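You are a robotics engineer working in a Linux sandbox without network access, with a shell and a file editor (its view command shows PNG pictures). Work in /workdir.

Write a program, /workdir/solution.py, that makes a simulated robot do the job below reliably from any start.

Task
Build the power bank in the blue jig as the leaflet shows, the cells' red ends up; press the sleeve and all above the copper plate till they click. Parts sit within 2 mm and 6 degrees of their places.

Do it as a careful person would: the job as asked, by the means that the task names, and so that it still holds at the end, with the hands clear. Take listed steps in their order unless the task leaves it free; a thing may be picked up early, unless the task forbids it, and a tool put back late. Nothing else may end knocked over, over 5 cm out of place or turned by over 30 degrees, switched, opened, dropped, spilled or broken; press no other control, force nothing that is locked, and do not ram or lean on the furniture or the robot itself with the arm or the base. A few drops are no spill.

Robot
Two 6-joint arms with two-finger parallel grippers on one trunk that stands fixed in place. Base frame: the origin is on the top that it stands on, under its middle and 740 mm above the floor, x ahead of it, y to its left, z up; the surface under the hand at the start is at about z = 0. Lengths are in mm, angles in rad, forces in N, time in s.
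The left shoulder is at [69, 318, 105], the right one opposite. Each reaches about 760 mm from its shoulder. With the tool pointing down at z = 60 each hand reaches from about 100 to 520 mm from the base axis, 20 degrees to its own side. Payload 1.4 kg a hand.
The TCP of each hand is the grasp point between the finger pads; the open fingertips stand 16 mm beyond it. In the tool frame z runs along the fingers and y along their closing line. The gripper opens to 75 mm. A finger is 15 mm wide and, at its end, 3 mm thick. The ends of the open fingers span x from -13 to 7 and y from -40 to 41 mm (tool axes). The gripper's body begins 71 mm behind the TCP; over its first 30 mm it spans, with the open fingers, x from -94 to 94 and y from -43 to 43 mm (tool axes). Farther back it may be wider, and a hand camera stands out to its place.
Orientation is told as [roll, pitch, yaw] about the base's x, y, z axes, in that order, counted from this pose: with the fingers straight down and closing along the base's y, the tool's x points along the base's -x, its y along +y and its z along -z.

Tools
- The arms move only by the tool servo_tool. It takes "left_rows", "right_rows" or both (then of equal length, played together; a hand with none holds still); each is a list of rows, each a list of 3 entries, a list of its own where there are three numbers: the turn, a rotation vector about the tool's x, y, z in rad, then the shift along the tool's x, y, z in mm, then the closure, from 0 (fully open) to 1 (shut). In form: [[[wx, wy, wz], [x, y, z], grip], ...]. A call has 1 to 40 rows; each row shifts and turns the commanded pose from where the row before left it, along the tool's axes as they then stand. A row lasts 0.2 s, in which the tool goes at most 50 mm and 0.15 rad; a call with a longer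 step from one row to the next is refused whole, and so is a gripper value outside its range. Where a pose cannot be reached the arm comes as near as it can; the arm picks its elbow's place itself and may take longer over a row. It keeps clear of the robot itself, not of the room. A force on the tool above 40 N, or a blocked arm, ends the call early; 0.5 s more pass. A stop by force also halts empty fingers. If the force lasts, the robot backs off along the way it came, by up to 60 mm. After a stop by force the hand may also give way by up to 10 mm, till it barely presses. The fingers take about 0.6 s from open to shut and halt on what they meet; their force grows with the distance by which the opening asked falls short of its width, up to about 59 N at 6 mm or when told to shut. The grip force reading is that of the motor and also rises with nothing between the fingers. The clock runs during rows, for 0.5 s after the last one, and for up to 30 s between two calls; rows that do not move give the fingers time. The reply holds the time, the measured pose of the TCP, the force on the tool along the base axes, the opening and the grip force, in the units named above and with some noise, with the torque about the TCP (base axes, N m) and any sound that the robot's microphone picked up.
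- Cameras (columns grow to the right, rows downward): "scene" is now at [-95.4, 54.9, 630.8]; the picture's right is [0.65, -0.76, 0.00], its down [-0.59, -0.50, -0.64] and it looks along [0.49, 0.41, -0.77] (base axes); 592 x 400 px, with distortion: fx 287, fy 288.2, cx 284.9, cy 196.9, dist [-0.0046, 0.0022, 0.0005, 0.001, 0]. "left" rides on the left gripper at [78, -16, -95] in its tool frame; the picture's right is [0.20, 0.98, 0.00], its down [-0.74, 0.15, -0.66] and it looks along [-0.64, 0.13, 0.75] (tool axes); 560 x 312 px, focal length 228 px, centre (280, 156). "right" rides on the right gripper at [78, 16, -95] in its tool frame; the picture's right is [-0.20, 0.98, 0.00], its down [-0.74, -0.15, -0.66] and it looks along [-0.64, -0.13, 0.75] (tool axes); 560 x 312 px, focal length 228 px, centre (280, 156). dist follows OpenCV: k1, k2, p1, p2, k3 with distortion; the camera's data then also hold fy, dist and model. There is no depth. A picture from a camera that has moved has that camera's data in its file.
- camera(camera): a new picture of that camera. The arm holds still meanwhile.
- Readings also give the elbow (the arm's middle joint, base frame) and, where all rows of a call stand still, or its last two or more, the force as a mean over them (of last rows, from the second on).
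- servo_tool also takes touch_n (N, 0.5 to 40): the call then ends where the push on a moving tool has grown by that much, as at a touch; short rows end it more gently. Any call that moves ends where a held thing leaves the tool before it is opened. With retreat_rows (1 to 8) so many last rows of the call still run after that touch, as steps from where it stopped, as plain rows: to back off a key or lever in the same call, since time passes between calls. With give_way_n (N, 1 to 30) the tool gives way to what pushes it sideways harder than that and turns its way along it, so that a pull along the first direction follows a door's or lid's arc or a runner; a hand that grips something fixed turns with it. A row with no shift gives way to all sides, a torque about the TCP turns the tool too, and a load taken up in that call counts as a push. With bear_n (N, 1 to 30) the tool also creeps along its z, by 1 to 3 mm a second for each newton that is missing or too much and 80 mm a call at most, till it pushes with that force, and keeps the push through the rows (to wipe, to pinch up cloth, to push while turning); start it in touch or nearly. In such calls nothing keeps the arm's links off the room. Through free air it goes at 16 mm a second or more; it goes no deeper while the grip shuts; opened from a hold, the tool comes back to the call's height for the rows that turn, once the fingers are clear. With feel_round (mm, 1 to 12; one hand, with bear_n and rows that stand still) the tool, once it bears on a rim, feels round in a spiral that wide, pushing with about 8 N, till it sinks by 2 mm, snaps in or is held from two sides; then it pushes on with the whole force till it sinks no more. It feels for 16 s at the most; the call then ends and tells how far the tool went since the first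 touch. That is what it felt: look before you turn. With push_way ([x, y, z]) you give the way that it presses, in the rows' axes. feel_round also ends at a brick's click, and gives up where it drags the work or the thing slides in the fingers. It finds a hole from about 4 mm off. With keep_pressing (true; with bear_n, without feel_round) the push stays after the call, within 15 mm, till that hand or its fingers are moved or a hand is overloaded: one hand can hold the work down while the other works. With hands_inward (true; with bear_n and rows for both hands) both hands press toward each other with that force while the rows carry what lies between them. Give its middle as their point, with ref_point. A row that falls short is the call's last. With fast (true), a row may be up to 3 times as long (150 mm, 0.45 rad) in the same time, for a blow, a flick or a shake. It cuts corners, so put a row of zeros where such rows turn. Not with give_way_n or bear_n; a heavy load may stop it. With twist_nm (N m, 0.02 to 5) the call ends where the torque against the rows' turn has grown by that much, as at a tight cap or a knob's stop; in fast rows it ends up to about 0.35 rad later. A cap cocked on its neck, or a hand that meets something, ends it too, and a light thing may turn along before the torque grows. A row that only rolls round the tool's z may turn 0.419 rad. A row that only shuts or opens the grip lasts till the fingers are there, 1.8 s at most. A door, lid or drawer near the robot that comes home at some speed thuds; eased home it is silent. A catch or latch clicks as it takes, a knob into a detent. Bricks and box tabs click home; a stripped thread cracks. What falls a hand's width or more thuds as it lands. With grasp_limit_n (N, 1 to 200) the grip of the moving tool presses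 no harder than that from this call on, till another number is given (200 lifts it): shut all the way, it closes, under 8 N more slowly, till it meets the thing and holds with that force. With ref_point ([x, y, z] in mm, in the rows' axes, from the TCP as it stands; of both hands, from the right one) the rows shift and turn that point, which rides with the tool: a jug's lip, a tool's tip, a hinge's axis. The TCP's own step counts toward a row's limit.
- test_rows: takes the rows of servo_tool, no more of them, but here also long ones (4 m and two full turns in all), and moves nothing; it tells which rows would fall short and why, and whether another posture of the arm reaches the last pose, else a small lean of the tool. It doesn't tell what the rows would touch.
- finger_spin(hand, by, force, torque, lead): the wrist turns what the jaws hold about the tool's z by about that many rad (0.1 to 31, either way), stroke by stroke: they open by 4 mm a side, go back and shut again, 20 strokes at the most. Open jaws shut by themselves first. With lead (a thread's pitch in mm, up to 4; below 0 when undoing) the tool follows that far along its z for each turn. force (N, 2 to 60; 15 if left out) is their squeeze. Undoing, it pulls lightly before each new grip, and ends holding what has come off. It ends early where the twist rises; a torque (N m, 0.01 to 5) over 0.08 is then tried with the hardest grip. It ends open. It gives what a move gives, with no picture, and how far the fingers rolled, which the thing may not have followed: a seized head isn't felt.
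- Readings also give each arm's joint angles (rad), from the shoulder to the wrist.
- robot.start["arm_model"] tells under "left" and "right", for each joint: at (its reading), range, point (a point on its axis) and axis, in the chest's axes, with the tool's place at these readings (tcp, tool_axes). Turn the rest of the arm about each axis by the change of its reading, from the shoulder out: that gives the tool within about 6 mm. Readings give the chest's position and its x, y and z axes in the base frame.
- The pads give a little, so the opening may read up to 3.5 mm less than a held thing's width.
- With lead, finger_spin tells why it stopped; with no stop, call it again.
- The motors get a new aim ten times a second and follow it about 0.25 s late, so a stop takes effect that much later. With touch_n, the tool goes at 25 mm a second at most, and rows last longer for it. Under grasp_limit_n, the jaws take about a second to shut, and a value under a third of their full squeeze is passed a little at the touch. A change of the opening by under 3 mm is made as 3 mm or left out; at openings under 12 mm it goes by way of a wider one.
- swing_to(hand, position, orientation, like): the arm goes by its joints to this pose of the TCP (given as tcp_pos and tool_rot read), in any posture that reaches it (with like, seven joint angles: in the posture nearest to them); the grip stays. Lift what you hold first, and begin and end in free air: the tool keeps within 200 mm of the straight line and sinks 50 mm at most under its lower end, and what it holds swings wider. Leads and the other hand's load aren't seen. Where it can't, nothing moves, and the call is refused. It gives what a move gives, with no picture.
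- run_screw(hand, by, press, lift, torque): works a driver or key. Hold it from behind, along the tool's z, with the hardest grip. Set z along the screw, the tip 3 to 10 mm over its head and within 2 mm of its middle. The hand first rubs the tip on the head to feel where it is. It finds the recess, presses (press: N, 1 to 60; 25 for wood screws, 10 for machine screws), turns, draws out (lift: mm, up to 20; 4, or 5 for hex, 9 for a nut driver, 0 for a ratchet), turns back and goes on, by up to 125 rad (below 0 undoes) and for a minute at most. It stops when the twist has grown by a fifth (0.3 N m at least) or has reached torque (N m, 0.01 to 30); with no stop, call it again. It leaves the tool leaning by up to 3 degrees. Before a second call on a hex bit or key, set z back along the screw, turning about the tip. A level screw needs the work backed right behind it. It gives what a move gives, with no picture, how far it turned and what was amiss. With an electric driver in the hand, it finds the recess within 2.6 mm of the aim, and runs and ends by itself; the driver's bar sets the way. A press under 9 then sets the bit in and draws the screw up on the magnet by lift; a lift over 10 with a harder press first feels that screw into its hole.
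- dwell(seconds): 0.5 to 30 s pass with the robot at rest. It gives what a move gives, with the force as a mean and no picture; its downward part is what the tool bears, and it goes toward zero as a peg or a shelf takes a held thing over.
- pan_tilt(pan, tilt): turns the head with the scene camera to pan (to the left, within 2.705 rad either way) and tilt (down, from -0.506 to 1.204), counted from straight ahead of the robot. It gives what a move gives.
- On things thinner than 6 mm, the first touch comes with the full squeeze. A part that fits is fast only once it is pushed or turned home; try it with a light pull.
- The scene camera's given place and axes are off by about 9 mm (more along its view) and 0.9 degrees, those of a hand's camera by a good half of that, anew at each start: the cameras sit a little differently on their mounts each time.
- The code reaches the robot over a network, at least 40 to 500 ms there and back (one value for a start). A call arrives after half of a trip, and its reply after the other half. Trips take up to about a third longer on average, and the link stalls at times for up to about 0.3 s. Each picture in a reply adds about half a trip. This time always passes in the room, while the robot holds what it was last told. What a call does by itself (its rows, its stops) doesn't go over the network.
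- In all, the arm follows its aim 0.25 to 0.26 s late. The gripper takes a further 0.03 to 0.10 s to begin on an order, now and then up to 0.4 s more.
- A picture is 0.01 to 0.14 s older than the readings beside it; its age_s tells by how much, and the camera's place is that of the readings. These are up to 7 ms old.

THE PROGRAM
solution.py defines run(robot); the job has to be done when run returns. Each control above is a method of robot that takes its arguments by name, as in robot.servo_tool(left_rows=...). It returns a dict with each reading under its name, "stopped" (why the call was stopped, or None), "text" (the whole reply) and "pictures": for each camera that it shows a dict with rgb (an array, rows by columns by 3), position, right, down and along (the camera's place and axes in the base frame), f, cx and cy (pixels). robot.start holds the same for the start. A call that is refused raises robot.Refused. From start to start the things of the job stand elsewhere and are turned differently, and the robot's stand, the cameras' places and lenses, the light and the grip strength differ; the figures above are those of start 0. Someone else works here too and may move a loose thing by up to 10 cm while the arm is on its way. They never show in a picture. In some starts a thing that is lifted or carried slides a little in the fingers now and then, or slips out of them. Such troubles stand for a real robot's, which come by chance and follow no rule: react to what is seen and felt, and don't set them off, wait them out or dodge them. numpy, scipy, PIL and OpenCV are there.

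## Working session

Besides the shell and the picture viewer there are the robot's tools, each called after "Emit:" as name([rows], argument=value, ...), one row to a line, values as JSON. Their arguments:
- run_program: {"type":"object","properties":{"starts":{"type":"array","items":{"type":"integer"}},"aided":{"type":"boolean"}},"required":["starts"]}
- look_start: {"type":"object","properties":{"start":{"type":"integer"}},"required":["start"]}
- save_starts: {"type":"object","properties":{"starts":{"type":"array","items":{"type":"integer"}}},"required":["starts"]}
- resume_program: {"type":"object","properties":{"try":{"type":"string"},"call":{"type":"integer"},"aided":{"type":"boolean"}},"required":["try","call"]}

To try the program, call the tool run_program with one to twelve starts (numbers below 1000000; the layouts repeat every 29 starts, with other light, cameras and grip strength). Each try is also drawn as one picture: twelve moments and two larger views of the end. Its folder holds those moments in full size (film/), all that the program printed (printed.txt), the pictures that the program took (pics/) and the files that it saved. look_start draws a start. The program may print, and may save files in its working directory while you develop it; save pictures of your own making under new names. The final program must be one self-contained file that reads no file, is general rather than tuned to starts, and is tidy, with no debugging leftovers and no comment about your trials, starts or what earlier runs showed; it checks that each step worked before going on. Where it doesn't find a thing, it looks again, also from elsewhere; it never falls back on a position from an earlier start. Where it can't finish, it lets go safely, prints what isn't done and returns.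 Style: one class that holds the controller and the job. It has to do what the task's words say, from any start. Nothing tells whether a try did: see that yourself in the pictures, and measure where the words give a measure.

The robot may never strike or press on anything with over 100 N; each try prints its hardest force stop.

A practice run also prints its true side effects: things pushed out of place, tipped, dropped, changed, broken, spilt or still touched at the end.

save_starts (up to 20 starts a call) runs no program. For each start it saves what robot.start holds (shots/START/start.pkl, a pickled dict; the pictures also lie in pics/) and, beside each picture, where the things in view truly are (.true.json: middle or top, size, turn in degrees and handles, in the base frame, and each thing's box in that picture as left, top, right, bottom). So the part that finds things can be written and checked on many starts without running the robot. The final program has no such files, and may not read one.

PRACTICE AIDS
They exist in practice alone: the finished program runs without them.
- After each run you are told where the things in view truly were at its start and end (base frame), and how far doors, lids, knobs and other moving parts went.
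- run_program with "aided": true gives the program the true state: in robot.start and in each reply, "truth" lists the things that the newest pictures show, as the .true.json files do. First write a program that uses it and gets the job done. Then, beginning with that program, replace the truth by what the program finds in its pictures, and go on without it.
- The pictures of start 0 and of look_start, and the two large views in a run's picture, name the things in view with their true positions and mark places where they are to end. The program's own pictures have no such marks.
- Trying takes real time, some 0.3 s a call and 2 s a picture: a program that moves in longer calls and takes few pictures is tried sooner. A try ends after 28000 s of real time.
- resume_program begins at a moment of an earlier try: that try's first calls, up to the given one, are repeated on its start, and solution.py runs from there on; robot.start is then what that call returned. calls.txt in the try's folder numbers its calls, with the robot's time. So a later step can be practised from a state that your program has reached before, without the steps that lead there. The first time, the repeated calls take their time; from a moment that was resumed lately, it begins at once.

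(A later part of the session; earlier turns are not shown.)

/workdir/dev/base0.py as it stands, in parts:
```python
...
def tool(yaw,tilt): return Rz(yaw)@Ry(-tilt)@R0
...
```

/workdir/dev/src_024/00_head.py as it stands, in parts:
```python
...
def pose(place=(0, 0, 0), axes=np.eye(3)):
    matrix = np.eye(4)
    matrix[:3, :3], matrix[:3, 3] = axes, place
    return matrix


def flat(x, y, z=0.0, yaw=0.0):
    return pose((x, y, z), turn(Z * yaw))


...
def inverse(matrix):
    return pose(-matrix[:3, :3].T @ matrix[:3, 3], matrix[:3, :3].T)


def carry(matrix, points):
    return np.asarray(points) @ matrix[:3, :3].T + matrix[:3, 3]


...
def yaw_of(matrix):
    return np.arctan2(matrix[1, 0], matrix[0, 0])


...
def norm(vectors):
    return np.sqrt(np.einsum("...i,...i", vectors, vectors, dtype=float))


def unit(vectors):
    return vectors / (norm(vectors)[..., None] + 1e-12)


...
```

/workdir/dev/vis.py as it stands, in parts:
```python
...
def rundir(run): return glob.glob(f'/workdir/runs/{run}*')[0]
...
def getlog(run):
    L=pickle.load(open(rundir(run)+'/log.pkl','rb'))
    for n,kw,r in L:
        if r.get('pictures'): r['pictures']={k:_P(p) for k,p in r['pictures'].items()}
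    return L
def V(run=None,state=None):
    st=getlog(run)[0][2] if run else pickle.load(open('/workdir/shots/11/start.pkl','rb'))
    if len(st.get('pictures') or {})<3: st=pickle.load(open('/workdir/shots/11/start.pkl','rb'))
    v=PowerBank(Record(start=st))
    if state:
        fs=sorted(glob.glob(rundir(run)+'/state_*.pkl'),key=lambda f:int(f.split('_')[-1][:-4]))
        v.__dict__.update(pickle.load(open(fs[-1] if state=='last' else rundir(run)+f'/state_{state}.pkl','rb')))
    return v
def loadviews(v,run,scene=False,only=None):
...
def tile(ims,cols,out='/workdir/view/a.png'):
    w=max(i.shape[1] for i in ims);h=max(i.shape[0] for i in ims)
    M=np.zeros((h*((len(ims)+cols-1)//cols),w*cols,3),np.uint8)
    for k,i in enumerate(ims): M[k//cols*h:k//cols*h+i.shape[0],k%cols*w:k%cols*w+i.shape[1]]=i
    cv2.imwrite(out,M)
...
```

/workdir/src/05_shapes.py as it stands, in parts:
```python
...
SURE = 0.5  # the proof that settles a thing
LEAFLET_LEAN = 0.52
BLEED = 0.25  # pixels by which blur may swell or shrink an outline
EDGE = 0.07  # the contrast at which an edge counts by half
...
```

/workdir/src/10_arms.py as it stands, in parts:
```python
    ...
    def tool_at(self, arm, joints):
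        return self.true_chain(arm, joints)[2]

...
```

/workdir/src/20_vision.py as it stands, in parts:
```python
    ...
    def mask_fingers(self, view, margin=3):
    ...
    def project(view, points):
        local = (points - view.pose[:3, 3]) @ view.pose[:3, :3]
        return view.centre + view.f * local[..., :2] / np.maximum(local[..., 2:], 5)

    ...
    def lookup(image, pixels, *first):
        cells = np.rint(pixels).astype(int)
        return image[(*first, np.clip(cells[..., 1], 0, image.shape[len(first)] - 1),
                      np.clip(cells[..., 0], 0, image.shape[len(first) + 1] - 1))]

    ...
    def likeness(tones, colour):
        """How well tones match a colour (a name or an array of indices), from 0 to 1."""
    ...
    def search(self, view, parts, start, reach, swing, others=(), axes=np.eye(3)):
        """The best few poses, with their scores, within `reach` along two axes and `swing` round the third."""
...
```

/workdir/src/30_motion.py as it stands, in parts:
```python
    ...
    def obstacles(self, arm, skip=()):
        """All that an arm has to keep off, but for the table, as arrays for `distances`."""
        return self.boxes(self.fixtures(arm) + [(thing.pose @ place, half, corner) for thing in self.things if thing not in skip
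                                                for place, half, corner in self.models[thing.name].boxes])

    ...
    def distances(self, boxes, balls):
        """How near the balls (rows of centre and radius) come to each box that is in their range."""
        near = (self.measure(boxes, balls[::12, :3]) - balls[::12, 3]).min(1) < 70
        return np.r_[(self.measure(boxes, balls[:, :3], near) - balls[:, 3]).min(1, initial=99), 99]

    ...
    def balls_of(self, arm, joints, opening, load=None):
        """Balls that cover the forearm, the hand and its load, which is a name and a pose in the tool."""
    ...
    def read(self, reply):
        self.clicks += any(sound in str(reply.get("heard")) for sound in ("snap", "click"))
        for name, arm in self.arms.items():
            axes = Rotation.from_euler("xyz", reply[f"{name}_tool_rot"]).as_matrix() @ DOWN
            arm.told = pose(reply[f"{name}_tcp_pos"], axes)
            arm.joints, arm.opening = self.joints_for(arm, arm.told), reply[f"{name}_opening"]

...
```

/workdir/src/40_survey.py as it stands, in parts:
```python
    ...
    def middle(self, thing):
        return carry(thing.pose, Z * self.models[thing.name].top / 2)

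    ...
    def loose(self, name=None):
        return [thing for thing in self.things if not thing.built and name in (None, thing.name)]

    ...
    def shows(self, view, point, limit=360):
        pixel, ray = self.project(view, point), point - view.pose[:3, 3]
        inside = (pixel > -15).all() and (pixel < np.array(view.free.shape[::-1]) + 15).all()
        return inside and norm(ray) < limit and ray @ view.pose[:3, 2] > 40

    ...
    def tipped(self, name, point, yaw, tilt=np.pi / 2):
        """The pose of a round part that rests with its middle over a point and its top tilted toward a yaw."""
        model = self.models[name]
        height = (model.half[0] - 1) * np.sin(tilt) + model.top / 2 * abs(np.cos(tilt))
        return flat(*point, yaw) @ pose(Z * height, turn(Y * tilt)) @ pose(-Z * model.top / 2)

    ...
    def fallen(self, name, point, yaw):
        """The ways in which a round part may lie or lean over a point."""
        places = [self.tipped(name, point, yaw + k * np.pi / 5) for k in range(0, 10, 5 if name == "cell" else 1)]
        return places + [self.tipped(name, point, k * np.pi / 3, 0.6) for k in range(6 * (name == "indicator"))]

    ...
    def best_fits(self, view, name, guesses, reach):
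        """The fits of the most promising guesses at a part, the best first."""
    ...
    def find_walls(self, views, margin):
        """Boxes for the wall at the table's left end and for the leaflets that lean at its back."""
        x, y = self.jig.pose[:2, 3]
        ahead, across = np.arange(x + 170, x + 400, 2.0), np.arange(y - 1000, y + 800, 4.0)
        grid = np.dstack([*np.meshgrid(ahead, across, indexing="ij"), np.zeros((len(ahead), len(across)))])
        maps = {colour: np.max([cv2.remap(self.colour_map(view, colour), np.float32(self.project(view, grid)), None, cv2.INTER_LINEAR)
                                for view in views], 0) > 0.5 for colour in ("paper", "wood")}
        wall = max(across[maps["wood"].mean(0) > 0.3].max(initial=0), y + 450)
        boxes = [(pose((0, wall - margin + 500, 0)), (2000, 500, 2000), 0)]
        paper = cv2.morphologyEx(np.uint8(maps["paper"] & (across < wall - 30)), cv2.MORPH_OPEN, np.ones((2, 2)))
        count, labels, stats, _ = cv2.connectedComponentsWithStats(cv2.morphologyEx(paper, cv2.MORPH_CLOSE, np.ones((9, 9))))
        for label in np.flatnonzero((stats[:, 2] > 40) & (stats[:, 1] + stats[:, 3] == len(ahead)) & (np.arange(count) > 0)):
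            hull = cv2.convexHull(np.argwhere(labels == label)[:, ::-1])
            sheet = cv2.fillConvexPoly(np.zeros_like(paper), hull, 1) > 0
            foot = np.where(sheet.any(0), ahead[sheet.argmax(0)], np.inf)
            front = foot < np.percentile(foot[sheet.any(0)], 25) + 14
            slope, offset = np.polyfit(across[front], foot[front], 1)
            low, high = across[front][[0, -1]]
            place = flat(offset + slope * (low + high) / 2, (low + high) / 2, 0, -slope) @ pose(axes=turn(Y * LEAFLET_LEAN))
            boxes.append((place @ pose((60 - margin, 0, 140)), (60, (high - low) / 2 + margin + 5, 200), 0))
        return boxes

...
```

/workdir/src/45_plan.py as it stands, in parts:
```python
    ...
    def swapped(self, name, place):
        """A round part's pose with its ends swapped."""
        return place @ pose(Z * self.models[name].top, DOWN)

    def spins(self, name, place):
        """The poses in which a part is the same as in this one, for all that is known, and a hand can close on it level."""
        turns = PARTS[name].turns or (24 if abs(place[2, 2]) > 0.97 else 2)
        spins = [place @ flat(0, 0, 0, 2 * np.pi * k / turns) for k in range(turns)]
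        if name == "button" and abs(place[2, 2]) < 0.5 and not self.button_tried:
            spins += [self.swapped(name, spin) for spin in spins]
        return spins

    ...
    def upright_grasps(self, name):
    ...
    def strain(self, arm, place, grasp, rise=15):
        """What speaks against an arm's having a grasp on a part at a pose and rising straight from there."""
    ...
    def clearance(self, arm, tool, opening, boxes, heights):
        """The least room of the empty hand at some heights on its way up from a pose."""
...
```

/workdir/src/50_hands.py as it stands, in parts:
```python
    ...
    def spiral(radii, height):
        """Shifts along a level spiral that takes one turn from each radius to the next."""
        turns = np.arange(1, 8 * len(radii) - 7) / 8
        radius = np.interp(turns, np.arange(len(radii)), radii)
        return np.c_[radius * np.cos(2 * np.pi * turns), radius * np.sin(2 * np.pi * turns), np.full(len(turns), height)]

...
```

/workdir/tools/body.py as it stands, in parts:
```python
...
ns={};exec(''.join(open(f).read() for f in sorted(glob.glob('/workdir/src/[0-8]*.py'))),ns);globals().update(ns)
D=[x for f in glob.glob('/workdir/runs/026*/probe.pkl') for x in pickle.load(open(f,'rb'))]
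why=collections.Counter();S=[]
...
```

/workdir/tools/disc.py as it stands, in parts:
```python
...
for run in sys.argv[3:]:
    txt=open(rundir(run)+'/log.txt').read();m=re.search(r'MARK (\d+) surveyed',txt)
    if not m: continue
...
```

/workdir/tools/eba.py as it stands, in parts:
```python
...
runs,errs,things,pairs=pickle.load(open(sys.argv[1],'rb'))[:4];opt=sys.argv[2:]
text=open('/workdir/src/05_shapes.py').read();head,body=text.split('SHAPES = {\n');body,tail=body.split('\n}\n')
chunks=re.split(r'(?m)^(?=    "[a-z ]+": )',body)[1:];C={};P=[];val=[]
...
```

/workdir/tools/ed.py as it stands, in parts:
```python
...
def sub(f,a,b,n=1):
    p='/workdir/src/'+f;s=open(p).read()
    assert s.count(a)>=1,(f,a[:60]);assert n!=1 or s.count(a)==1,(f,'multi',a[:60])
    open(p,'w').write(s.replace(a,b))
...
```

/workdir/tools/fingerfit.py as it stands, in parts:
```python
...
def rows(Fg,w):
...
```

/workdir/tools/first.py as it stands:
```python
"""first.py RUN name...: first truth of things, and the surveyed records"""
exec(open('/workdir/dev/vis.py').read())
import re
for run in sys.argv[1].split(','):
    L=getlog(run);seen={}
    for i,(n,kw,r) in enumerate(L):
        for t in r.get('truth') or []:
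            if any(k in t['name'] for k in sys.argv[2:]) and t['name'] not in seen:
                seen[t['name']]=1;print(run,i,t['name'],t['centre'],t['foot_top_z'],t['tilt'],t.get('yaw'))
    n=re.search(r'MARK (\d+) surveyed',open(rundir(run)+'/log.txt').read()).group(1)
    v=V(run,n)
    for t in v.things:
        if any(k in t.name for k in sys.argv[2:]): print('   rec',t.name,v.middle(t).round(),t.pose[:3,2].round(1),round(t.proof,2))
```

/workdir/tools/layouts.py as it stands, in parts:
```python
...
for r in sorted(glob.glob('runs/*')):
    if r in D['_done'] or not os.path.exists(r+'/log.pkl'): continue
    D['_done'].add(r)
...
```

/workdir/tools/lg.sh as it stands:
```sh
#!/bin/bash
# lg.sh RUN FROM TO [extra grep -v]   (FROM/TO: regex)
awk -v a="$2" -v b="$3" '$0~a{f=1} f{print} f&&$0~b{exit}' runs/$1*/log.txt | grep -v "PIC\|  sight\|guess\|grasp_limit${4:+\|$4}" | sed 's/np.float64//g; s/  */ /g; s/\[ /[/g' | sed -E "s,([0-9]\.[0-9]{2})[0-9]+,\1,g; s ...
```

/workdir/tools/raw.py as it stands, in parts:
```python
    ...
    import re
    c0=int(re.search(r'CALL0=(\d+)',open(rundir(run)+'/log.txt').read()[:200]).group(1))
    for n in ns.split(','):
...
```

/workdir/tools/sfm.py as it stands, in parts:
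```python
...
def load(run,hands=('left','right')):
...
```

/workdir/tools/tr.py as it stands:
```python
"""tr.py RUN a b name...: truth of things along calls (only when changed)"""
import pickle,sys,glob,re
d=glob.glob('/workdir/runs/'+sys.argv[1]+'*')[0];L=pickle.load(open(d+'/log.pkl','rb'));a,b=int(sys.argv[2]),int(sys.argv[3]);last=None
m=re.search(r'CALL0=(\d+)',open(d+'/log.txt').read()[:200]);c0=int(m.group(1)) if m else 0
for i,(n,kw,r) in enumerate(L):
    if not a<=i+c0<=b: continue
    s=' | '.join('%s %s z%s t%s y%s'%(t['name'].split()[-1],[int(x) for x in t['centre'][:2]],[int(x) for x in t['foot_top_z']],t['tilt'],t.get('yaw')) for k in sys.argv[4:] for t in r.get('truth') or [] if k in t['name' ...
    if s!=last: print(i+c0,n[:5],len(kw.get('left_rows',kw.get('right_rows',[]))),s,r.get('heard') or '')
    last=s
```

View /workdir/view/a.png

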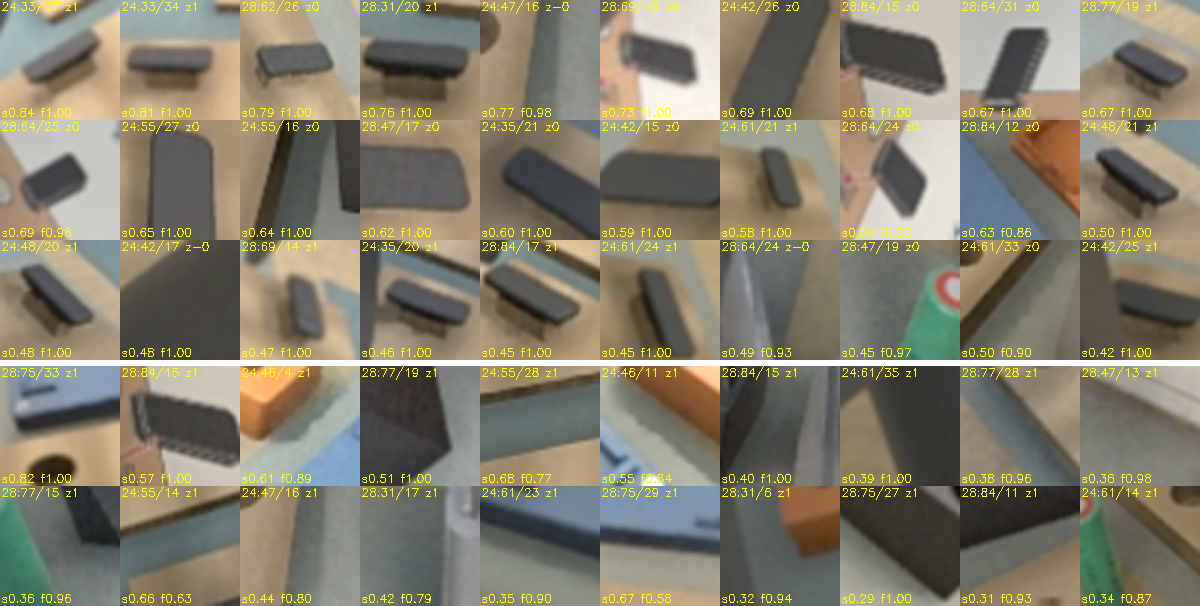

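```bash
cd /workdir && cat > /tmp/a.py <<'E'
exec(open('/workdir/dev/vis.py').read())
R=sum([pickle.load(open(f,'rb')) for f in glob.glob(f'/workdir/dev/d0?.pkl')],[])
for run in sorted(os.listdir('runs')):
    if not run.startswith('028'): continue
    v=V(run,'last');print(run,v.jig.pose[:2,3].round(),[(carry(p,(-60,0,-140))[:2].round(),round(h[1]),round(np.degrees(yaw_of(p)))) for p,h,c in v.walls if h[2]==200])
    print('    ',[(r['k'],r['pose'][:3,3].round()) for r in R if r['run']==run and not r['true'] and r['q']>.45 and r['pose'][0,3]>480][:5])
E
python /tmp/a.py | sed 's/array//g; s/np.float64//g'
```

```text
028_start31 [261.   7.] [(([ 507., -545.]), 168, 0), (([515., -73.]), 220, 1)]
     []
028_start47 [262. -91.] [(([ 508., -860.]), 52, 5), (([ 507., -601.]), 126, 0), (([520., -81.]), 214, -1)]
     [(21, ([526., 133.,   6.]))]
028_start62 [261. 209.] [(([ 508., -391.]), 220, 0), (([531., 219.]), 218, 0)]
     []
028_start64 [261. 209.] [(([ 509., -395.]), 224, 0), (([516., 158.]), 192, -3)]
     [(21, ([591., 346.,   4.])), (23, ([597., 335.,   9.])), (24, ([558., 351.,   4.])), (25, ([582., 371.,   4.])), (31, ([579., 363.,   7.]))]
028_start69 [211.  10.] [(([ 460., -597.]), 222, 0), (([470., -25.]), 198, -2)]
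     [(18, ([518., 164.,  19.]))]
028_start75 [263.   9.] [(([ 513., -598.]), 224, 1), (([527.,  -0.]), 222, 0)]
     []
028_start77 [261. 108.] [(([ 504., -476.]), 200, -1), (([527., 114.]), 222, -1)]
     [(15, ([531., 318.,   6.]))]
028_start84 [261. -89.] [(([ 510., -850.]), 72, 3), (([ 510., -583.]), 110, 0), (([ 518., -147.]), 202, -1)]
     [(15, ([580.,  81.,   6.])), (15, ([584.,  52.,  12.])), (15, ([576.,  57.,  15.])), (16, ([568.,  46.,  -3.]))]
028_start90 [212. -42.] [(([ 462., -647.]), 222, 0), (([475., -59.]), 222, -1)]
     []
```

```bash
cd /workdir && cat tools/ed.py && cat > /tmp/e.py <<'E'
exec(open('/workdir/tools/ed.py').read())
sub('40_survey.py','''            low, high = across[front][[0, -1]]
''','''            low, high = across[front][[0, -1]]
            low, high = (low, max(high, low + LEAFLET_WIDTH)) if high > y else (min(low, high - LEAFLET_WIDTH), high)
''')
sub('40_survey.py','pose((60 - margin, 0, 140))','pose((60 - margin, 0, 190))')
sub('05_shapes.py','LEAFLET_LEAN = 0.52\n','LEAFLET_LEAN, LEAFLET_WIDTH = 0.52, 424\n')
E
python /tmp/e.py; cat > /tmp/a.py <<'E'
exec(open('/workdir/dev/vis.py').read())
R=sum([pickle.load(open(f,'rb')) for f in glob.glob(f'/workdir/dev/d0?.pkl')],[]);R=[r for r in R if r['name']=='torch' and r['q']>0 and abs(r['z'])<.5]
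import re
out=[]
def patch(v,w,place):
    eye=carry(inverse(place),w.pose[:3,3]);a0=np.arctan2(eye[1],eye[0]);ang=a0+np.radians(np.arange(-80,81,10));rim=6.5*np.c_[np.cos(ang),np.sin(ang)]
    P=carry(place,[[(*xy,z) for z in np.arange(-4,16.1,1)] for xy in rim])
    return v.lookup(w.tones,v.project(w,P)),unit(eye-Z*6)[2]
for run in sorted({r['run'] for r in R}):
    n=int(re.search(r'MARK (\d+) surveyed',open(rundir(run)+'/log.txt').read()).group(1));v=V(run,n);v.casts={}
    rs=[r for r in R if r['run']==run];W={w.k:w for w in loadviews(v,run,only=set(range(1,36)))}
    for r in rs: out.append((r['true'],r['s'],r['d'],*patch(v,W[r['k']],r['pose'])))
    if any(r['true'] for r in rs) or run[-2:]=='69':
        v=V(run,'last');v.things=[t for t in v.things if t.built and t not in v.stack[1:]];v.casts={}
        for w in loadviews(v,run):
            t=[t for t in w.truth or [] if 'torch' in t['name'] and t['tilt']>60 and t['centre'][2]<12]
            if not t or w.k<36: continue
            m=np.array(t[0]['centre'],float);v.mask_fingers(w)
            if not v.shows(w,m,260): continue
            f=v.best_fits(w,'torch',[(x,0) for x in v.fallen('torch',m*(1,1,0),0)],7)
            if f: out.append((True,f[0].score,norm(m-w.pose[:3,3]),*patch(v,w,f[0].pose)))
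pickle.dump(out,open('/tmp/patch.pkl','wb'));print(sum(o[0] for o in out),len(out))
E
python /tmp/a.py
```

```text
import re
def sub(f,a,b,n=1):
    p='/workdir/src/'+f;s=open(p).read()
    assert s.count(a)>=1,(f,a[:60]);assert n!=1 or s.count(a)==1,(f,'multi',a[:60])
    open(p,'w').write(s.replace(a,b))
def fn(f,name,new):
    """replace a whole method"""
    p='/workdir/src/'+f;s=open(p).read()
    m=re.search(r'(    @staticmethod\n)?    def %s\(.*?(?=\n    @staticmethod\n|\n    def |\n    # ---|\Z)'%name,s,re.S);assert m,name
    open(p,'w').write(s[:m.start()]+(new.strip('\n')+'\n' if new else '')+s[m.end()+(not new):])
159 521
```

```bash
cd /workdir && cat > /tmp/b.py <<'E'
exec(open('/workdir/dev/vis.py').read())
out=pickle.load(open('/tmp/patch.pkl','rb'));v=V()
def feats(o):
    t=o[3];L=t[...,2];inner=slice(6,15)
    line=L[:,inner].min(1);c=line-np.maximum(L[:,1],L[:,-2]);k=c.argmax()
    tint=(t[:,inner,0]-t[:,inner,1]).mean(1)
    along=np.mean(np.std(t[2:-2,inner,2],1))+2*np.mean(np.std(t[2:-2,inner,0],1))+2*np.mean(np.std(t[2:-2,inner,1],1))
    return c[k],line[k],tint[k],along,v.likeness(t[2:-2,inner],'steel').mean(),v.likeness(t[2:-2,inner],'white').mean(1).max(),o[1],abs(o[4])
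F=np.array([feats(o) for o in out]);T=np.array([o[0] for o in out])
for i,n in enumerate('contrast line tint along steel white score facing'.split()):
    print(n,np.percentile(F[T,i],[2,10,25,50,75,90,98]),np.percentile(F[~T,i],[2,10,25,50,75,90,98]))
for c in (0.0,0.1,0.2):
  for al in (0.12,0.16,9):
    ok=(F[:,0]>c)&(F[:,3]<al)&(F[:,4]>.5)&(F[:,2]<.25)&(F[:,2]>-.1);print(c,al,ok[T].mean(),ok[~T].mean())
print(F[T&(F[:,0]<.1)])
E
python /tmp/b.py | head -50
```

```text
contrast [-0.16 -0.05  0.18  0.53  0.79  0.86  0.93] [-0.54 -0.43 -0.15 -0.01  0.12  0.37  0.62]
line [-0.27 -0.13  0.01  0.43  0.72  0.78  0.84] [-0.74 -0.58 -0.39 -0.21 -0.04  0.16  0.44]
tint [-0.07 -0.04  0.01  0.04  0.07  0.1   0.29] [-0.4  -0.18 -0.01  0.07  0.16  0.4   0.48]
along [0.06 0.07 0.08 0.09 0.14 0.37 0.57] [0.03 0.05 0.07 0.16 0.28 0.39 0.58]
steel [0.79 0.95 1.   1.   1.   1.   1.  ] [0.19 0.35 0.64 0.96 1.   1.   1.  ]
white [0.   0.19 0.61 1.   1.   1.   1.  ] [0.   0.   0.   0.03 0.38 0.78 1.  ]
score [0.34 0.39 0.48 0.59 0.66 0.72 0.79] [0.35 0.36 0.39 0.47 0.57 0.64 0.73]
facing [0.02 0.03 0.04 0.22 0.56 0.75 0.88] [0.01 0.02 0.03 0.07 0.39 0.61 0.8 ]
0.0 0.12 0.710691823899371 0.19337016574585636
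0.0 0.16 0.7484276729559748 0.22099447513812154
0.0 9 0.8616352201257862 0.3453038674033149
0.1 0.12 0.7044025157232704 0.09116022099447514
0.1 0.16 0.7421383647798742 0.10773480662983426
0.1 9 0.8427672955974843 0.20441988950276244
0.2 0.12 0.6729559748427673 0.06629834254143646
0.2 0.16 0.6918238993710691 0.07734806629834254
0.2 9 0.7295597484276729 0.143646408839779
[[-0.1  -0.18  0.07  0.59  1.    0.54  0.65  0.02]
 [-0.14 -0.17  0.2   0.58  0.97  0.49  0.7   0.03]
 [-0.07  0.07  0.33  0.33  0.52  0.28  0.55  0.39]
 [-0.15 -0.05  0.23  0.52  0.97  0.65  0.76  0.11]
 [-0.   -0.04  0.05  0.38  1.    0.74  0.61  0.01]
 [ 0.01 -0.1   0.24  0.56  0.9   0.48  0.64  0.04]
 [-0.12 -0.13  0.24  0.64  0.86  0.45  0.66  0.04]
 [-0.16 -0.21  0.22  0.66  0.85  0.42  0.61  0.05]
 [-0.26 -0.11  0.3   0.19  0.46  0.08  0.62  0.78]
 [-0.01 -0.06  0.06  0.41  1.    0.64  0.69  0.04]
 [-0.05  0.11  0.05  0.34  1.    0.9   0.57  0.05]
 [-0.14 -0.39  0.19  0.14  1.    0.    0.51  0.5 ]
 [-0.07 -0.1   0.06  0.44  1.    0.74  0.61  0.54]
 [-0.03  0.01  0.06  0.33  0.97  0.59  0.51  0.56]
 [-0.07 -0.18  0.05  0.43  1.    0.61  0.62  0.04]
 [ 0.08  0.02  0.01  0.06  1.    0.39  0.36  0.78]
 [ 0.08 -0.34 -0.09  0.19  1.    0.02  0.64  0.88]
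 [-0.04 -0.26 -0.01  0.24  1.    0.02  0.45  0.4 ]
 [-0.06 -0.08  0.07  0.42  1.    0.65  0.68  0.04]
 [-0.07 -0.03  0.07  0.44  1.    0.65  0.69  0.05]
 [-0.3  -0.13  0.07  0.17  1.    0.18  0.55  0.42]
 [-0.13 -0.13  0.08  0.44  1.    0.51  0.7   0.04]
 [-0.17 -0.26  0.1   0.2   1.    0.05  0.63  0.41]
 [-0.    0.11  0.34  0.41  0.84  0.71  0.47  0.08]
 [-0.05 -0.03  0.32  0.5   0.76  0.51  0.4   0.33]]
```

```bash
cd /workdir && W=200 tools/lg.sh 028_start62 "MARK 332" "built cell" "explore\|land\|rub\|load\|stack" | head -40; python tools/tr.py 028_start62 332 431 cell | grep -o "^[0-9]* \|cell \[[-0-9,]*\] z\[[-0-9,]*\] t[1-9][0-9]* y[-0-9]*" | tr '\n' ' ' | sed 's/\([0-9]\+  \)\+\([0-9]\+  cell\)/\2/g' | cut -c1-700
```

```text
== MARK 332 built cell cpu 93 wall 1029 rss 377
332  cell [4,146] z[-4,22] t90 y132 335  cell [4,146] z[-4,22] t90 y132 340  cell [4,146] z[-4,22] t90 y132 342  cell [4,146] z[-4,22] t90 y132 343  cell [4,146] z[-4,22] t90 y132 345  cell [4,146] z[-4,22] t90 y132 348  cell [4,146] z[-4,22] t90 y132 350  cell [4,146] z[-4,22] t90 y132 356  cell [4,146] z[-4,22] t90 y132 359  cell [4,146] z[-4,22] t90 y132 360  cell [4,146] z[-4,22] t90 y132 362  cell [4,146] z[-4,22] t90 y132 369  cell [4,146] z[-4,22] t90 y132 371  cell [4,146] z[-4,22] t90 y132 380  cell [3,146] z[-3,22] t90 y132 381  cell [1,147] z[80,105] t90 y132 382  cell [180,73] z[81,106] t90 y89 383  cell [180,73] z[81,106] t90 y89 384  cell [176,74] z[7,32] t90 y90 385  cell [176
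```

```bash
cd /workdir && W=260 tools/lg.sh 028_start77 "MARK 351" "MARK 521" "explore\|land\|rub\|load\|stack" | head -50; python tools/first.py 028_start77 cell | grep -v frame
```

```text
== MARK 351 built cell cpu 105 wall 1031 rss 357
SHIFT cell [146.17 138.38 8.86] ('right', (16.93), ([150. , 92.52, 8.9 ]), (6.12e-17), ([-1., 0., -0.]))
 stands [(0.06, 1.0), (0.65, -1.0), (0.06, 1.0), (0.07, 1.0), (0.65, -1.0), (0.06, 1.0), (0.06, 1.0), (0.01, -0.0)]
 RIVAL
 MISSED cell 35.0
SHIFT cell [208.21 122.61 7.9 ] ('left', (16.50), ([165. , 435.02, 0. ]), (1.0), ([-0.74, 0. , -0.67]))
 stands [(0.58, 1.0), (0.71, -1.0), (0.58, 1.0), (0.58, 1.0), (0.01, 0.0), (0.71, -1.0), (0.02, -0.0)]
 RIVAL
 MISSED cell 25.8
SHIFT cell [144.77 139.37 10.87] ('left', (16.74), ([150. , 137.52, 8.9 ]), (6.12e-17), ([0.95, 0. , 0.31]))
 stands [(0.63, 1.0), (0.62, 1.0), (0.63, 1.0), (0.42, -1.0), (0.02, 0.0), (0.63, 1.0), (0.63, 1.0), (0.42, -1.0), (0.02, -0.0)]
 spot cell 0.6 1.0 [0.13 0.17 0.16 0.65 -0.74 -0.69]
 spot cell 0.59 1.0 [0.12 0.17 0.39 1.29 -0.9 -0.6 ]
 ground 5.09 0.96 2.05
 put 1.48
SHIFT cell [149.74 137.55 8.9 ] ('left', (10.67), ([150. , 60.02, 0. ]), (1.0), ([0.85, 0. , -0.53]))
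 stands [(0.71, 1.0), (0.72, 1.0), (0.72, 1.0), (0.43, -1.0), (0.01, 0.0), (0.71, 1.0), (0.71, 1.0), (0.42, -1.0)]
 spot cell 0.76 0.84 [0.08 0.02 0.84 -0.61 0.68 -0.75]
 spot cell 0.73 1.0 [-0. 0.01 0.74 -0.8 0.39 -1.25]
 ground 1.2 3.17 -0.6
 put 1.02
PLAN cell left 9.96 [148.96 58.24 0. ] [0.14 0. -0.99] 35.3
 spot cell 0.09 1.0 [-0.13 0.08 -0.21 -1.31 0.31 0.05]
 GONE cell
 MISSED cell 34.2
 NEW port cover 132 0.07 [479.86 -83.47 20.02] 1.0 []
 #455 r n=17 {} pos [113.5, 275.5, 139.1] F [-1.1, 13.6, 1.4] op 35.0 {'right hand out of reach, approached as far as the arm can': 'row 12 (row 12: the arm would meet the other arm; short by 20.0 mm and 0.03 rad)'}
 #467 r n=23 {} pos [33.2, 229.1, 141.9] F [0.7, 0.3, -0.7] op 35.0 stopped in row 23 (right hand): the arm was blocked; the commanded pose is now the measured one 
 #479 r n=29 {} pos [-43.0, -85.4, 142.5] F [-0.2, 1.0, 0.0] op 35.0 stopped in row 29 (right hand): the arm was blocked; the commanded pose is now the measured one 
 NEW button 137 0.25 [188.46 -143.95 14.01] 0.0 []
 NEW button 138 0.09 [203.2 -139.35 3.97] 0.0 []
 #489 r n=16 {} pos [-13.3, -77.8, 144.9] F [-0.6, 0.9, 0.5] op 35.0 stopped in row 16 (right hand): the arm was blocked; the commanded pose is now the measured one 
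 NEW cell 141 0.16 [168.88 47.47 9.21] 0.0 []
 #509 r n=25 {} pos [50.0, 237.4, 199.4] F [0.0, 0.3, -0.1] op 35.0 stopped in row 22 (right hand): the arm was blocked; the commanded pose is now the measured one {'right hand out of reach, approached as far as the arm can': 'row 21 (row 21: the arm would mee
 NEW port cover 146 0.06 [468.67 -138.48 20.06] 1.0 []
 #513 r n=17 {} pos [102.2, 254.3, 153.1] F [1.6, 12.5, 4.1] op 35.0 {'right hand out of reach, approached as far as the arm can': 'row 11 (row 11: the arm would meet the other arm; short by 5.0 mm and 0.0 rad)'}
== MARK 521 end cpu 171 wall 1496 rss 361
028_start77 0 round cell [76.0, 91.0, 33.0] [0.0, 65.0] 0 98.0
028_start77 118 cell holder [260.0, 295.0, 10.0] [0.0, 20.0] 0 -90.0
   rec cell [206. 123.  32.] [0. 0. 1.] 0.93
   rec cell [194.  30.  32.] [0. 0. 1.] 1.0
   rec cell [122.  10.  33.] [0. 0. 1.] 1.0
   rec cell [76. 89. 33.] [0. 0. 1.] 0.88
   rec cell [382. 280.  32.] [0. 0. 1.] 0.95
   rec cell [470. 301.  32.] [0. 0. 1.] 0.78
   rec cell [213. 464.  32.] [0. 0. 1.] 0.92
   rec cell [ 68. 455.   9.] [0.1 1.  0. ] 1.0
```

```bash
cd /workdir && cat > tools/trc.py <<'E'
"""trc.py RUN a b x y r: truth of cells within r of a point, when changed"""
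import pickle,sys,glob,re
d=glob.glob('/workdir/runs/'+sys.argv[1]+'*')[0];L=pickle.load(open(d+'/log.pkl','rb'));a,b,x,y,R=map(int,sys.argv[2:7]);last=None
m=re.search(r'CALL0=(\d+)',open(d+'/log.txt').read()[:200]);c0=int(m.group(1)) if m else 0
for i,(n,kw,r) in enumerate(L):
    if not a<=i+c0<=b: continue
    s=' | '.join('%s t%s y%s'%([int(x) for x in t['centre']],t['tilt'],t.get('yaw')) for t in r.get('truth') or [] if t['name']=='round cell' and abs(t['centre'][0]-x)<R and abs(t['centre'][1]-y)<R).replace(', ',',').replace('.0','')
    if s and s!=last: print(i+c0,s,r.get('heard') or '',end='; ');last=s
E
python tools/trc.py 028_start77 100 521 120 100 90; echo; W=200 tools/lg.sh 028_start77 "MARK 312" "MARK 351" "land\|rub\|stack" | head -30; grep -n "MARK 332" -A400 runs/028_start62/log.txt | grep "SHIFT\|stands\|RIVAL\|put\|MARK 431" | head -24 | sed -E "s/np.float64//g; s,([0-9]\.[0-9]{2})[0-9]+,\1,g; s,array,,g" | cut -c1-170
```

```text
100 [76,91,33] t0 y98 | [194,32,33] t0 y-21 | [205,124,33] t0 y86 | [122,12,33] t0 y49 ; 118 [194,32,33] t0 y-21 | [205,124,33] t0 y86 | [122,12,33] t0 y49 ; 121 [194,32,33] t0 y-21 | [122,12,33] t0 y49 ; 123 [194,32,33] t0 y-21 | [205,124,33] t0 y86 ; 129 [76,91,33] t0 y98 | [194,32,33] t0 y-21 | [205,124,33] t0 y86 | [122,12,33] t0 y49 ; 140 [76,91,33] t0 y98 | [194,32,33] t0 y-21 | [177,132,9] t90 y75 | [122,12,33] t0 y49 ; 200 [194,32,33] t0 y-21 | [122,12,33] t0 y49 ; 206 [193,32,33] t1 y-21 | [122,12,33] t0 y49 ; 207 [193,32,119] t1 y-21 | [122,12,33] t0 y49 ; 208 [122,12,33] t0 y49 ; 224 [121,12,33] t1 y49 ; 230 [177,132,9] t90 y75 ; 240 [76,91,33] t0 y98 | [177,132,9] t90 y75 ; 243 [75,90,33] t2 y98 | [177,132,9] t90 y75 ; 244 [73,90,116] t2 y98 | [177,132,9] t90 y75 ; 245 [177,132,9] t90 y75 ; 381 [177,133,9] t90 y75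 ; 382 [176,134,94] t90 y75 ; 383 [147,108,91] t89 y0 ; 385 [148,104,17] t89 y1 ; 386 [149,107,10] t89 y1 ; 388 [149,106,9] t90 y1 ; 402 [148,107,9] t90 y0 ; 403 [143,109,96] t103 y-2 ; 404 [147,63,114] t178 y46 ; 406 [145,64,39] t179 y46 ; 407 [146,63,33] t179 y46 ; 408 [146,62,34] t179 y46 ; 409 [147,62,33] t180 y46 ; 
== MARK 312 built cell cpu 101 wall 953 rss 356
SHIFT cell [65.25 422.8 9.16] ('left', (9.70), ([165. , 0.02, 0. ]), (1.0), ([0.85, 0. , -0.53]))
 stands [(0.68, 1.0), (0.68, 1.0), (0.68, 1.0), (0.39, -1.0), (0.4, -1.0), (0.69, 1.0), (0.69, 1.0), (0.0, 0.0)]
 spot cell 0.72 0.94 [-0.12 -0.04 -0.39 0.53 -0.75 -0.79]
 spot cell 0.77 0.96 [0.01 -0.04 -0.76 0.9 0.25 -0.86]
 ground 1.55 4.85 -0.25
 load cell 0.68 73 [0.05 -0.2 -0.16 0.39 -0.03 1.89] wide 0.69 75 [0.09 0.89 -0.18 -1.58 0.35 4.41]
 put -0.32
PLAN cell left 6.06 [162.49 0.31 0. ] [0.14 0. -0.99] 35.3
 spot cell 0.65 1.0 [-0.14 0.12 -2.37 0.01 -0.43 0.17]
 spot cell 0.65 1.0 [-0.14 0.12 -2.37 0.01 -0.43 0.17]
 load cell 0.55 128 [0.33 -0.3 -0.03 -0.84 0.03 -0.41] wide 0.58 128 [0.21 -1.25 -0.01 0.91 -0.29 -2.9 ]
 load cell 0.51 128 [0.26 -0.07 -0.03 -0.62 0.05 -0.29] wide 0.53 128 [0.23 -0.45 -0.02 0.15 -0.13 -1.56]
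== MARK 345 aimed cell cpu 105 wall 1015 rss 357
 touch [0.12 0.01 -0.36 -2.73]
 down 0.0 -2.05
 check 0.69 0.62 100 [-0.99 -0.07 0.05 -0.8 -0.21 2.13] 0.7
== MARK 351 built cell cpu 105 wall 1031 rss 357
949-SHIFT cell [-20.03 123.12   8.85] ('left', (12.07), ([182.5 , 118.27,   8.9 ]), (6.12e-17), ([-1.,  0., -0.]))
957-  stands [(0.31, 1.0), (0.75, -1.0), (0.31, 1.0), (0.31, 1.0), (0.01, -0.0), (0.75, -1.0), (0.31, 1.0), (0.31, 1.0), (0.01, 0.0)]
958-  RIVAL
960-SHIFT cell [ 26.19 164.77   8.89] ('right', (23.38), ([150.  , 195.77,   8.9 ]), (6.12e-17), ([-0.95,  0.  , -0.31]))
966-  stands [(0.41, 1.0), (0.62, -1.0), (0.42, 1.0), (0.42, 1.0), (0.62, -1.0), (0.42, 1.0), (0.42, 1.0), (0.01, 0.0)]
967-  RIVAL
969-SHIFT cell [-19.53 124.65  11.86] ('left', (18.91), ([182.5 , 118.27,   8.9 ]), (6.12e-17), ([-1.,  0., -0.]))
977-  stands [(0.31, 1.0), (0.74, -1.0), (0.31, 1.0), (0.31, 1.0), (0.02, 0.0), (0.73, -1.0), (0.31, 1.0), (0.31, 1.0), (0.02, -0.1)]
978-  RIVAL
980-SHIFT cell [ 26.88 165.16   9.34] ('right', (28.10), ([150.  , 195.77,   8.9 ]), (6.12e-17), ([-0.95,  0.  , -0.31]))
987-  stands [(0.36, 1.0), (0.64, -1.0), (0.36, 1.0), (0.36, 1.0), (0.02, 0.0), (0.64, -1.0), (0.36, 1.0), (0.36, 1.0), (0.02, -0.1)]
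988-  RIVAL
990-SHIFT cell [-19.38 124.22  10.08] ('right', (22.67), ([147.5 ,  73.27,   8.9 ]), (6.12e-17), ([0.95, 0.  , 0.31]))
998-  stands [(0.71, 1.0), (0.72, 1.0), (0.72, 1.0), (0.61, -1.0), (0.01, 0.0), (0.72, 1.0), (0.72, 1.0), (0.01, 0.0)]
1010-  put -0.25
1011-SHIFT cell [144.51  74.35   8.9 ] ('left', (17.09), ([165.  , 103.27,   0.  ]), (1.0), ([ 0.85,  0.  , -0.53]))
1028-  stands [(0.71, 1.0), (0.71, 1.0), (0.71, 1.0), (0.6, -1.0), (0.0, -0.0), (0.71, 1.0), (0.71, 1.0), (0.6, -1.0), (0.0, 0.0)]
1039-  put -1.12
1069-== MARK 431 built cell cpu 124 wall 1267 rss 379
1176-SHIFT button [150.15 -44.9    6.46] ('right', (19.45), ([163.01, 118.27,   1.42]), (0.95), ([-0.8,  0. , -0.6]))
1183-  stands [(0.79, 1.0), (0.84, 1.0), (0.6, -0.1), (0.8, 1.0), (0.8, 1.0), (0.84, 1.0), (0.8, 1.0), (0.8, 1.0), (0.61, -0.1)]
1192-  put 0.98
1200-  stands [(0.89, 1.0), (0.9, 1.0), (0.9, 1.0), (0.32, 0.1), (0.22, -0.1), (0.89, 1.0), (0.9, 1.0), (0.31, 0.0), (0.28, 0.0)]
```

```bash
cd /workdir && cat > /tmp/a.py <<'E'
exec(open('/workdir/dev/vis.py').read())
ims=[]
for run in ('028_start62','028_start77','026_start33','024_start33','024_start48','026_start48'):
    v=V(run,'last');v.things=[t for t in v.things if t.built and t not in v.stack[1:]];v.casts={};rows=[]
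    for w in loadviews(v,run):
        for t in w.truth or []:
            if t['name']!='round cell' or t['tilt']<60 or t['centre'][2]>40: continue
            m=np.array(t['centre'],float);v.mask_fingers(w)
            if not v.shows(w,m,240): continue
            g=[v.swapped('cell',flat(*m[:2]))] if t['tilt']>150 else [v.tipped('cell',m*(1,1,0),np.radians(t['yaw']+a)) for a in (0,90,180,270)]
            f=v.best_fits(w,'cell',[(x,0) for x in g],9)
            if not f or f[0].quality<.3: continue
            p=f[0].pose;c=unit(w.pose[:3,3]-m)@p[:3,2];e=carry(p,Z*65*(c>0));c=abs(unit(w.pose[:3,3]-e)@p[:3,2]);px=v.project(w,e)
            if c<.25 or not(15<px[0]<545 and 15<px[1]<297): continue
            im=cv2.getRectSubPix(np.clip(w.image,0,255).astype(np.uint8),(50,50),tuple(map(float,px)))
            im=cv2.resize((255*np.clip(im/200,0,1)**.7).astype(np.uint8)[::-1,::-1,::-1],None,fx=3,fy=3,interpolation=cv2.INTER_CUBIC).copy()
            ring=v.lookup(w.tones,v.project(w,carry(p,v.spiral((5.5,)*3,65*(unit(w.pose[:3,3]-m)@p[:3,2]>0)))))
            cv2.putText(im,'%s/%d c%.2f'%(run[-2:],w.k,c),(1,10),0,.4,(0,255,255));cv2.putText(im,str(np.median(ring,0)[:3].round(1)),(1,146),0,.4,(0,255,255));rows.append(im)
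    ims+=rows[::len(rows)//16+1]
tile(ims[:48],8)
E
python /tmp/a.py
```

```text
(no output)
```

View /workdir/view/a.png

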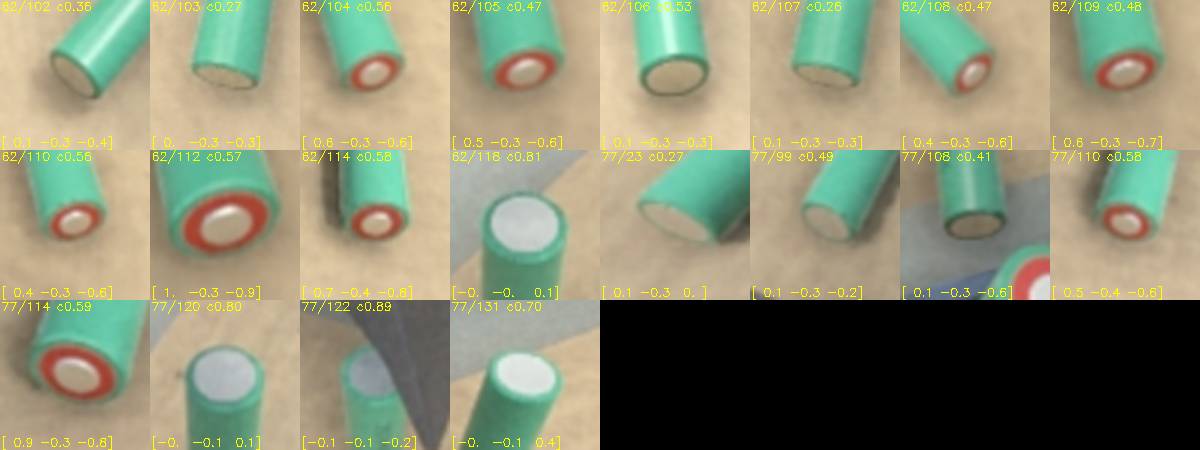

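```bash
cd /workdir && python tools/trc.py 028_start62 380 440 210 130 110 | tr ';' '\n' | grep -o "^ *[0-9]*\|\[[0-9,]*\] t[1-9][0-9]\+" | tr '\n' ' ' | sed 's/  */ /g' | cut -c1-900; echo; sed -n 1040,1069p runs/028_start62/log.txt | grep -v "PIC\|sight\|land\|guess" | cut -c1-160;  W=200 tools/lg.sh 028_start77 "MARK 118" "MARK 139" "guess" | cut -c1-150
```

```text
382 [180,73,93] t90 383 [180,73,93] t90 384 [176,74,20] t90 385 [176,74,9] t90 387 [175,73,9] t90 405 [174,74,89] t91 406 [164,105,116] t179 408 [161,105,42] t179 409 [162,106,33] t179 410 [162,105,33] t179 411 [162,105,33] t180 419 [162,105,116] t180 420 [249,177,131] t180 422 [248,177,131] t178 423 [247,177,94] t178 424 [247,177,93] t178 425 [248,180,85] t179 426 [253,179,81] t179 427 [249,178,66] t179 428 [250,178,65] t179 429 [250,178,52] t180 

PLAN cell left 9.12 [164.42 102.88   0.  ] [ 0.14  0.   -0.99] 35.3
  spot cell 0.1 1.0 [-0.16  0.1  -0.27 -1.1   0.49  0.21]
  spot cell 0.1 1.0 [-0.16  0.1  -0.27 -1.1   0.49  0.21]
   #418 l n=1 {'grasp_limit_n': 55} pos [160.1, 94.5, 71.5] F [0.4, 0.2, 2.1] op 16.6  
  load cell 0.46 137 [ 0.35  1.22 -0.04  0.77  0.07 -0.34] wide 0.47 137 [ 0.35  2.03 -0.05  0.11  0.12  0.75]
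  stack 0.52 1466 [-0.05 -0.16  0.09 -0.15  0.92 -0.13] 0.49 1232 [ 0.23  0.05  0.03 -0.1 ]
  load cell 0.57 136 [ 0.2  -0.88  0.01 -0.22  0.23 -0.11] wide 0.58 133 [ 0.15 -1.82  0.    1.66  0.01 -3.01]
  stack 0.54 1600 [-0.08 -0.18  0.12  0.26  0.83 -0.23] 0.49 1201 [-0.03 -0.11  0.05 -0.14]
== MARK 424 aimed cell cpu 124 wall 1236 rss 379
    touch [-0.04 -0.01  1.76 -1.64]
    rub 8 [-0.    6.14  0.44 -5.86]
  down 14.0 13.02
  stack 0.55 1617 [-0.04 -0.09  0.16  0.34  0.06 -0.15] 0.51 1212 [ 0.29  0.14 -0.04 -0.15]
  check 0.48 0.07 123 [ 0.19 -0.72 -0.26 -0.52  0.38  3.22] 0.48
== MARK 431 built cell cpu 124 wall 1267 rss 379
== MARK 118 surveyed cpu 75 wall 462 rss 372
PLAN bottom cap left 17.15 [358.33 127.14 -0.51] [0. 0. -1.] 22
 spot bottom cap 0.57 0.94 [-0.13 -0.05 -0.19 -0.46 -1.5 0.49]
 spot bottom cap 0.5 0.81 [0.03 -0.01 -0.02 -0.22 -0.2 0.04]
 land [0.93 1.44 0.55]
 load bottom cap 0.58 485 [-0.28 -0.62 0.13 -1.9 0.14 -0.63] wide 0.58 488 [0.05 -0.66 0.19 -1.81 0.06 -1.1 ]
 stack 0.49 287 [-0.11 -0.06 -0.01 0.11 -1.07 0.15] 0.49 287 [0.08 0.11 -0.05 -0.05]
 load bottom cap 0.6 487 [-0.24 -0.09 0.07 -1.75 0.24 -0.65] wide 0.59 491 [0.04 -0.04 0.13 -1.58 0.09 -1.22]
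 stack 0.59 336 [-0.18 -0.14 0.02 0.52 -1.17 0.92] 0.59 336 [-0.01 -0.03 0.01 0.1 ]
== MARK 131 aimed bottom cap cpu 78 wall 487 rss 353
 touch [-0.12 -0.38 -0.13 -3.38]
 down 0.0 0.12
 load bottom cap 0.53 493 [-0.16 0.03 0.36 -1.7 0.64 -0.77] wide 0.55 485 [-0.01 -0.58 0.41 -1.82 0.59 -0.91]
 stack 0.51 365 [-0.2 -0.19 -0.01 1.22 -1.36 1.09] 0.52 366 [0.01 -0.02 0.04 0.06]
 tug [1.38 1.62 0.18]
 stack 0.58 342 [-0.22 -0.16 -0.06 0.43 -0.95 1.23] 0.58 342 [-0.02 -0.04 0.03 0.16]
 check 0.55 0.55 432 [-0.59 -0.43 0.03 0.19 -0.25 -0.47] 0.57
== MARK 139 built bottom cap cpu 78 wall 500 rss 353
```

```bash
cd /workdir && W=220 tools/lg.sh 028_start90 "MARK 637" "XXX" "land\|rub\|stack" | head; cat > /tmp/a.py <<'E'
exec(open('/workdir/dev/vis.py').read())
v=V('028_start77','118');L=getlog('028_start77');arm=v.arms['left'];c=[t for t in v.loose('cell') if abs(t.pose[0,3]-206)<5 and abs(t.pose[1,3]-123)<5][0]
B=v.boxes([(c.pose@p,h,k) for p,h,k in v.models['cell'].boxes])
for i in range(126,141):
    r=L[i][2]
    if 'left_tcp_pos' in r: v.read(r);print(i,v.tool_at(arm,arm.joints)[:3,3].round(),v.distances(B,v.balls_of(arm,arm.joints,arm.opening)).min().round(1),end='; ')
print()
v=V('028_start84','414');th=v.loose('torch')[0];print(v.middle(th))
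for arm in v.arms.values():
    boxes=v.obstacles(arm)
    for g in v.upright_grasps('torch'):
        res=[]
        for sp in v.spins('torch',th.pose):
            s=v.strain(arm,sp,g)
            if s<np.inf: res.append((round(np.degrees(yaw_of(sp))),round(s),[round(v.clearance(arm,sp@g.tool,20,boxes,h)) for h in ((2.5,),(2.5,10,25,55,85))]))
        if res: print(arm.name,round(np.degrees(np.arctan2(g.tool[0,2],-g.tool[2,2]))),res[:8])
E
python /tmp/a.py
```

```text
== MARK 637 built board cpu 139 wall 1854 rss 316
SHIFT button [509.74 -324.7 3.5 ] ('right', (13.61), ([123.4 , -38.52, 4.85]), (6.12e-17), ([-0.82, 0. , -0.57]))
 stands [(0.84, 1.0), (0.8, 1.0), (0.8, 1.0), (0.8, 0.1), (0.83, 1.0)]
 spot button 0.89 0.38 [0.84 -0.55 -1.15 -0.43 -1.18 -0.54]
 spot button 0.83 1.0 [1.95 -0.48 -0.46 0.85 1.38 0.17]
 #646 r n=5 {} pos [497.4, -350.5, 25.4] F [-0.8, 1.2, 3.5] op 27.0 {'the right forearm leant on something, up to 5 N': ''}
 ground 0.8 1.74 -1.0
 MISSED button 0.0
SHIFT button [509.52 -322.99 -2.49] None
== MARK 653 end cpu 149 wall 1904 rss 316
126 [336. 118.  20.] 99.0; 127 [338. 119. 104.] 99.0; 128 [234. 107. 106.] 29.3; 130 [235. 108.  40.] 6.4; 132 [235. 108.  33.] 4.7; 133 [238. 111.  33.] 6.1; 135 [235. 108.  33.] 5.0; 136 [237. 109.  33.] 5.8; 137 [237. 108.  33.] 3.5; 138 [238. 109.  50.] 7.9; 140 [238. 109.  51.] -2.2; 
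[ 128.68 -347.6     7.42]
```

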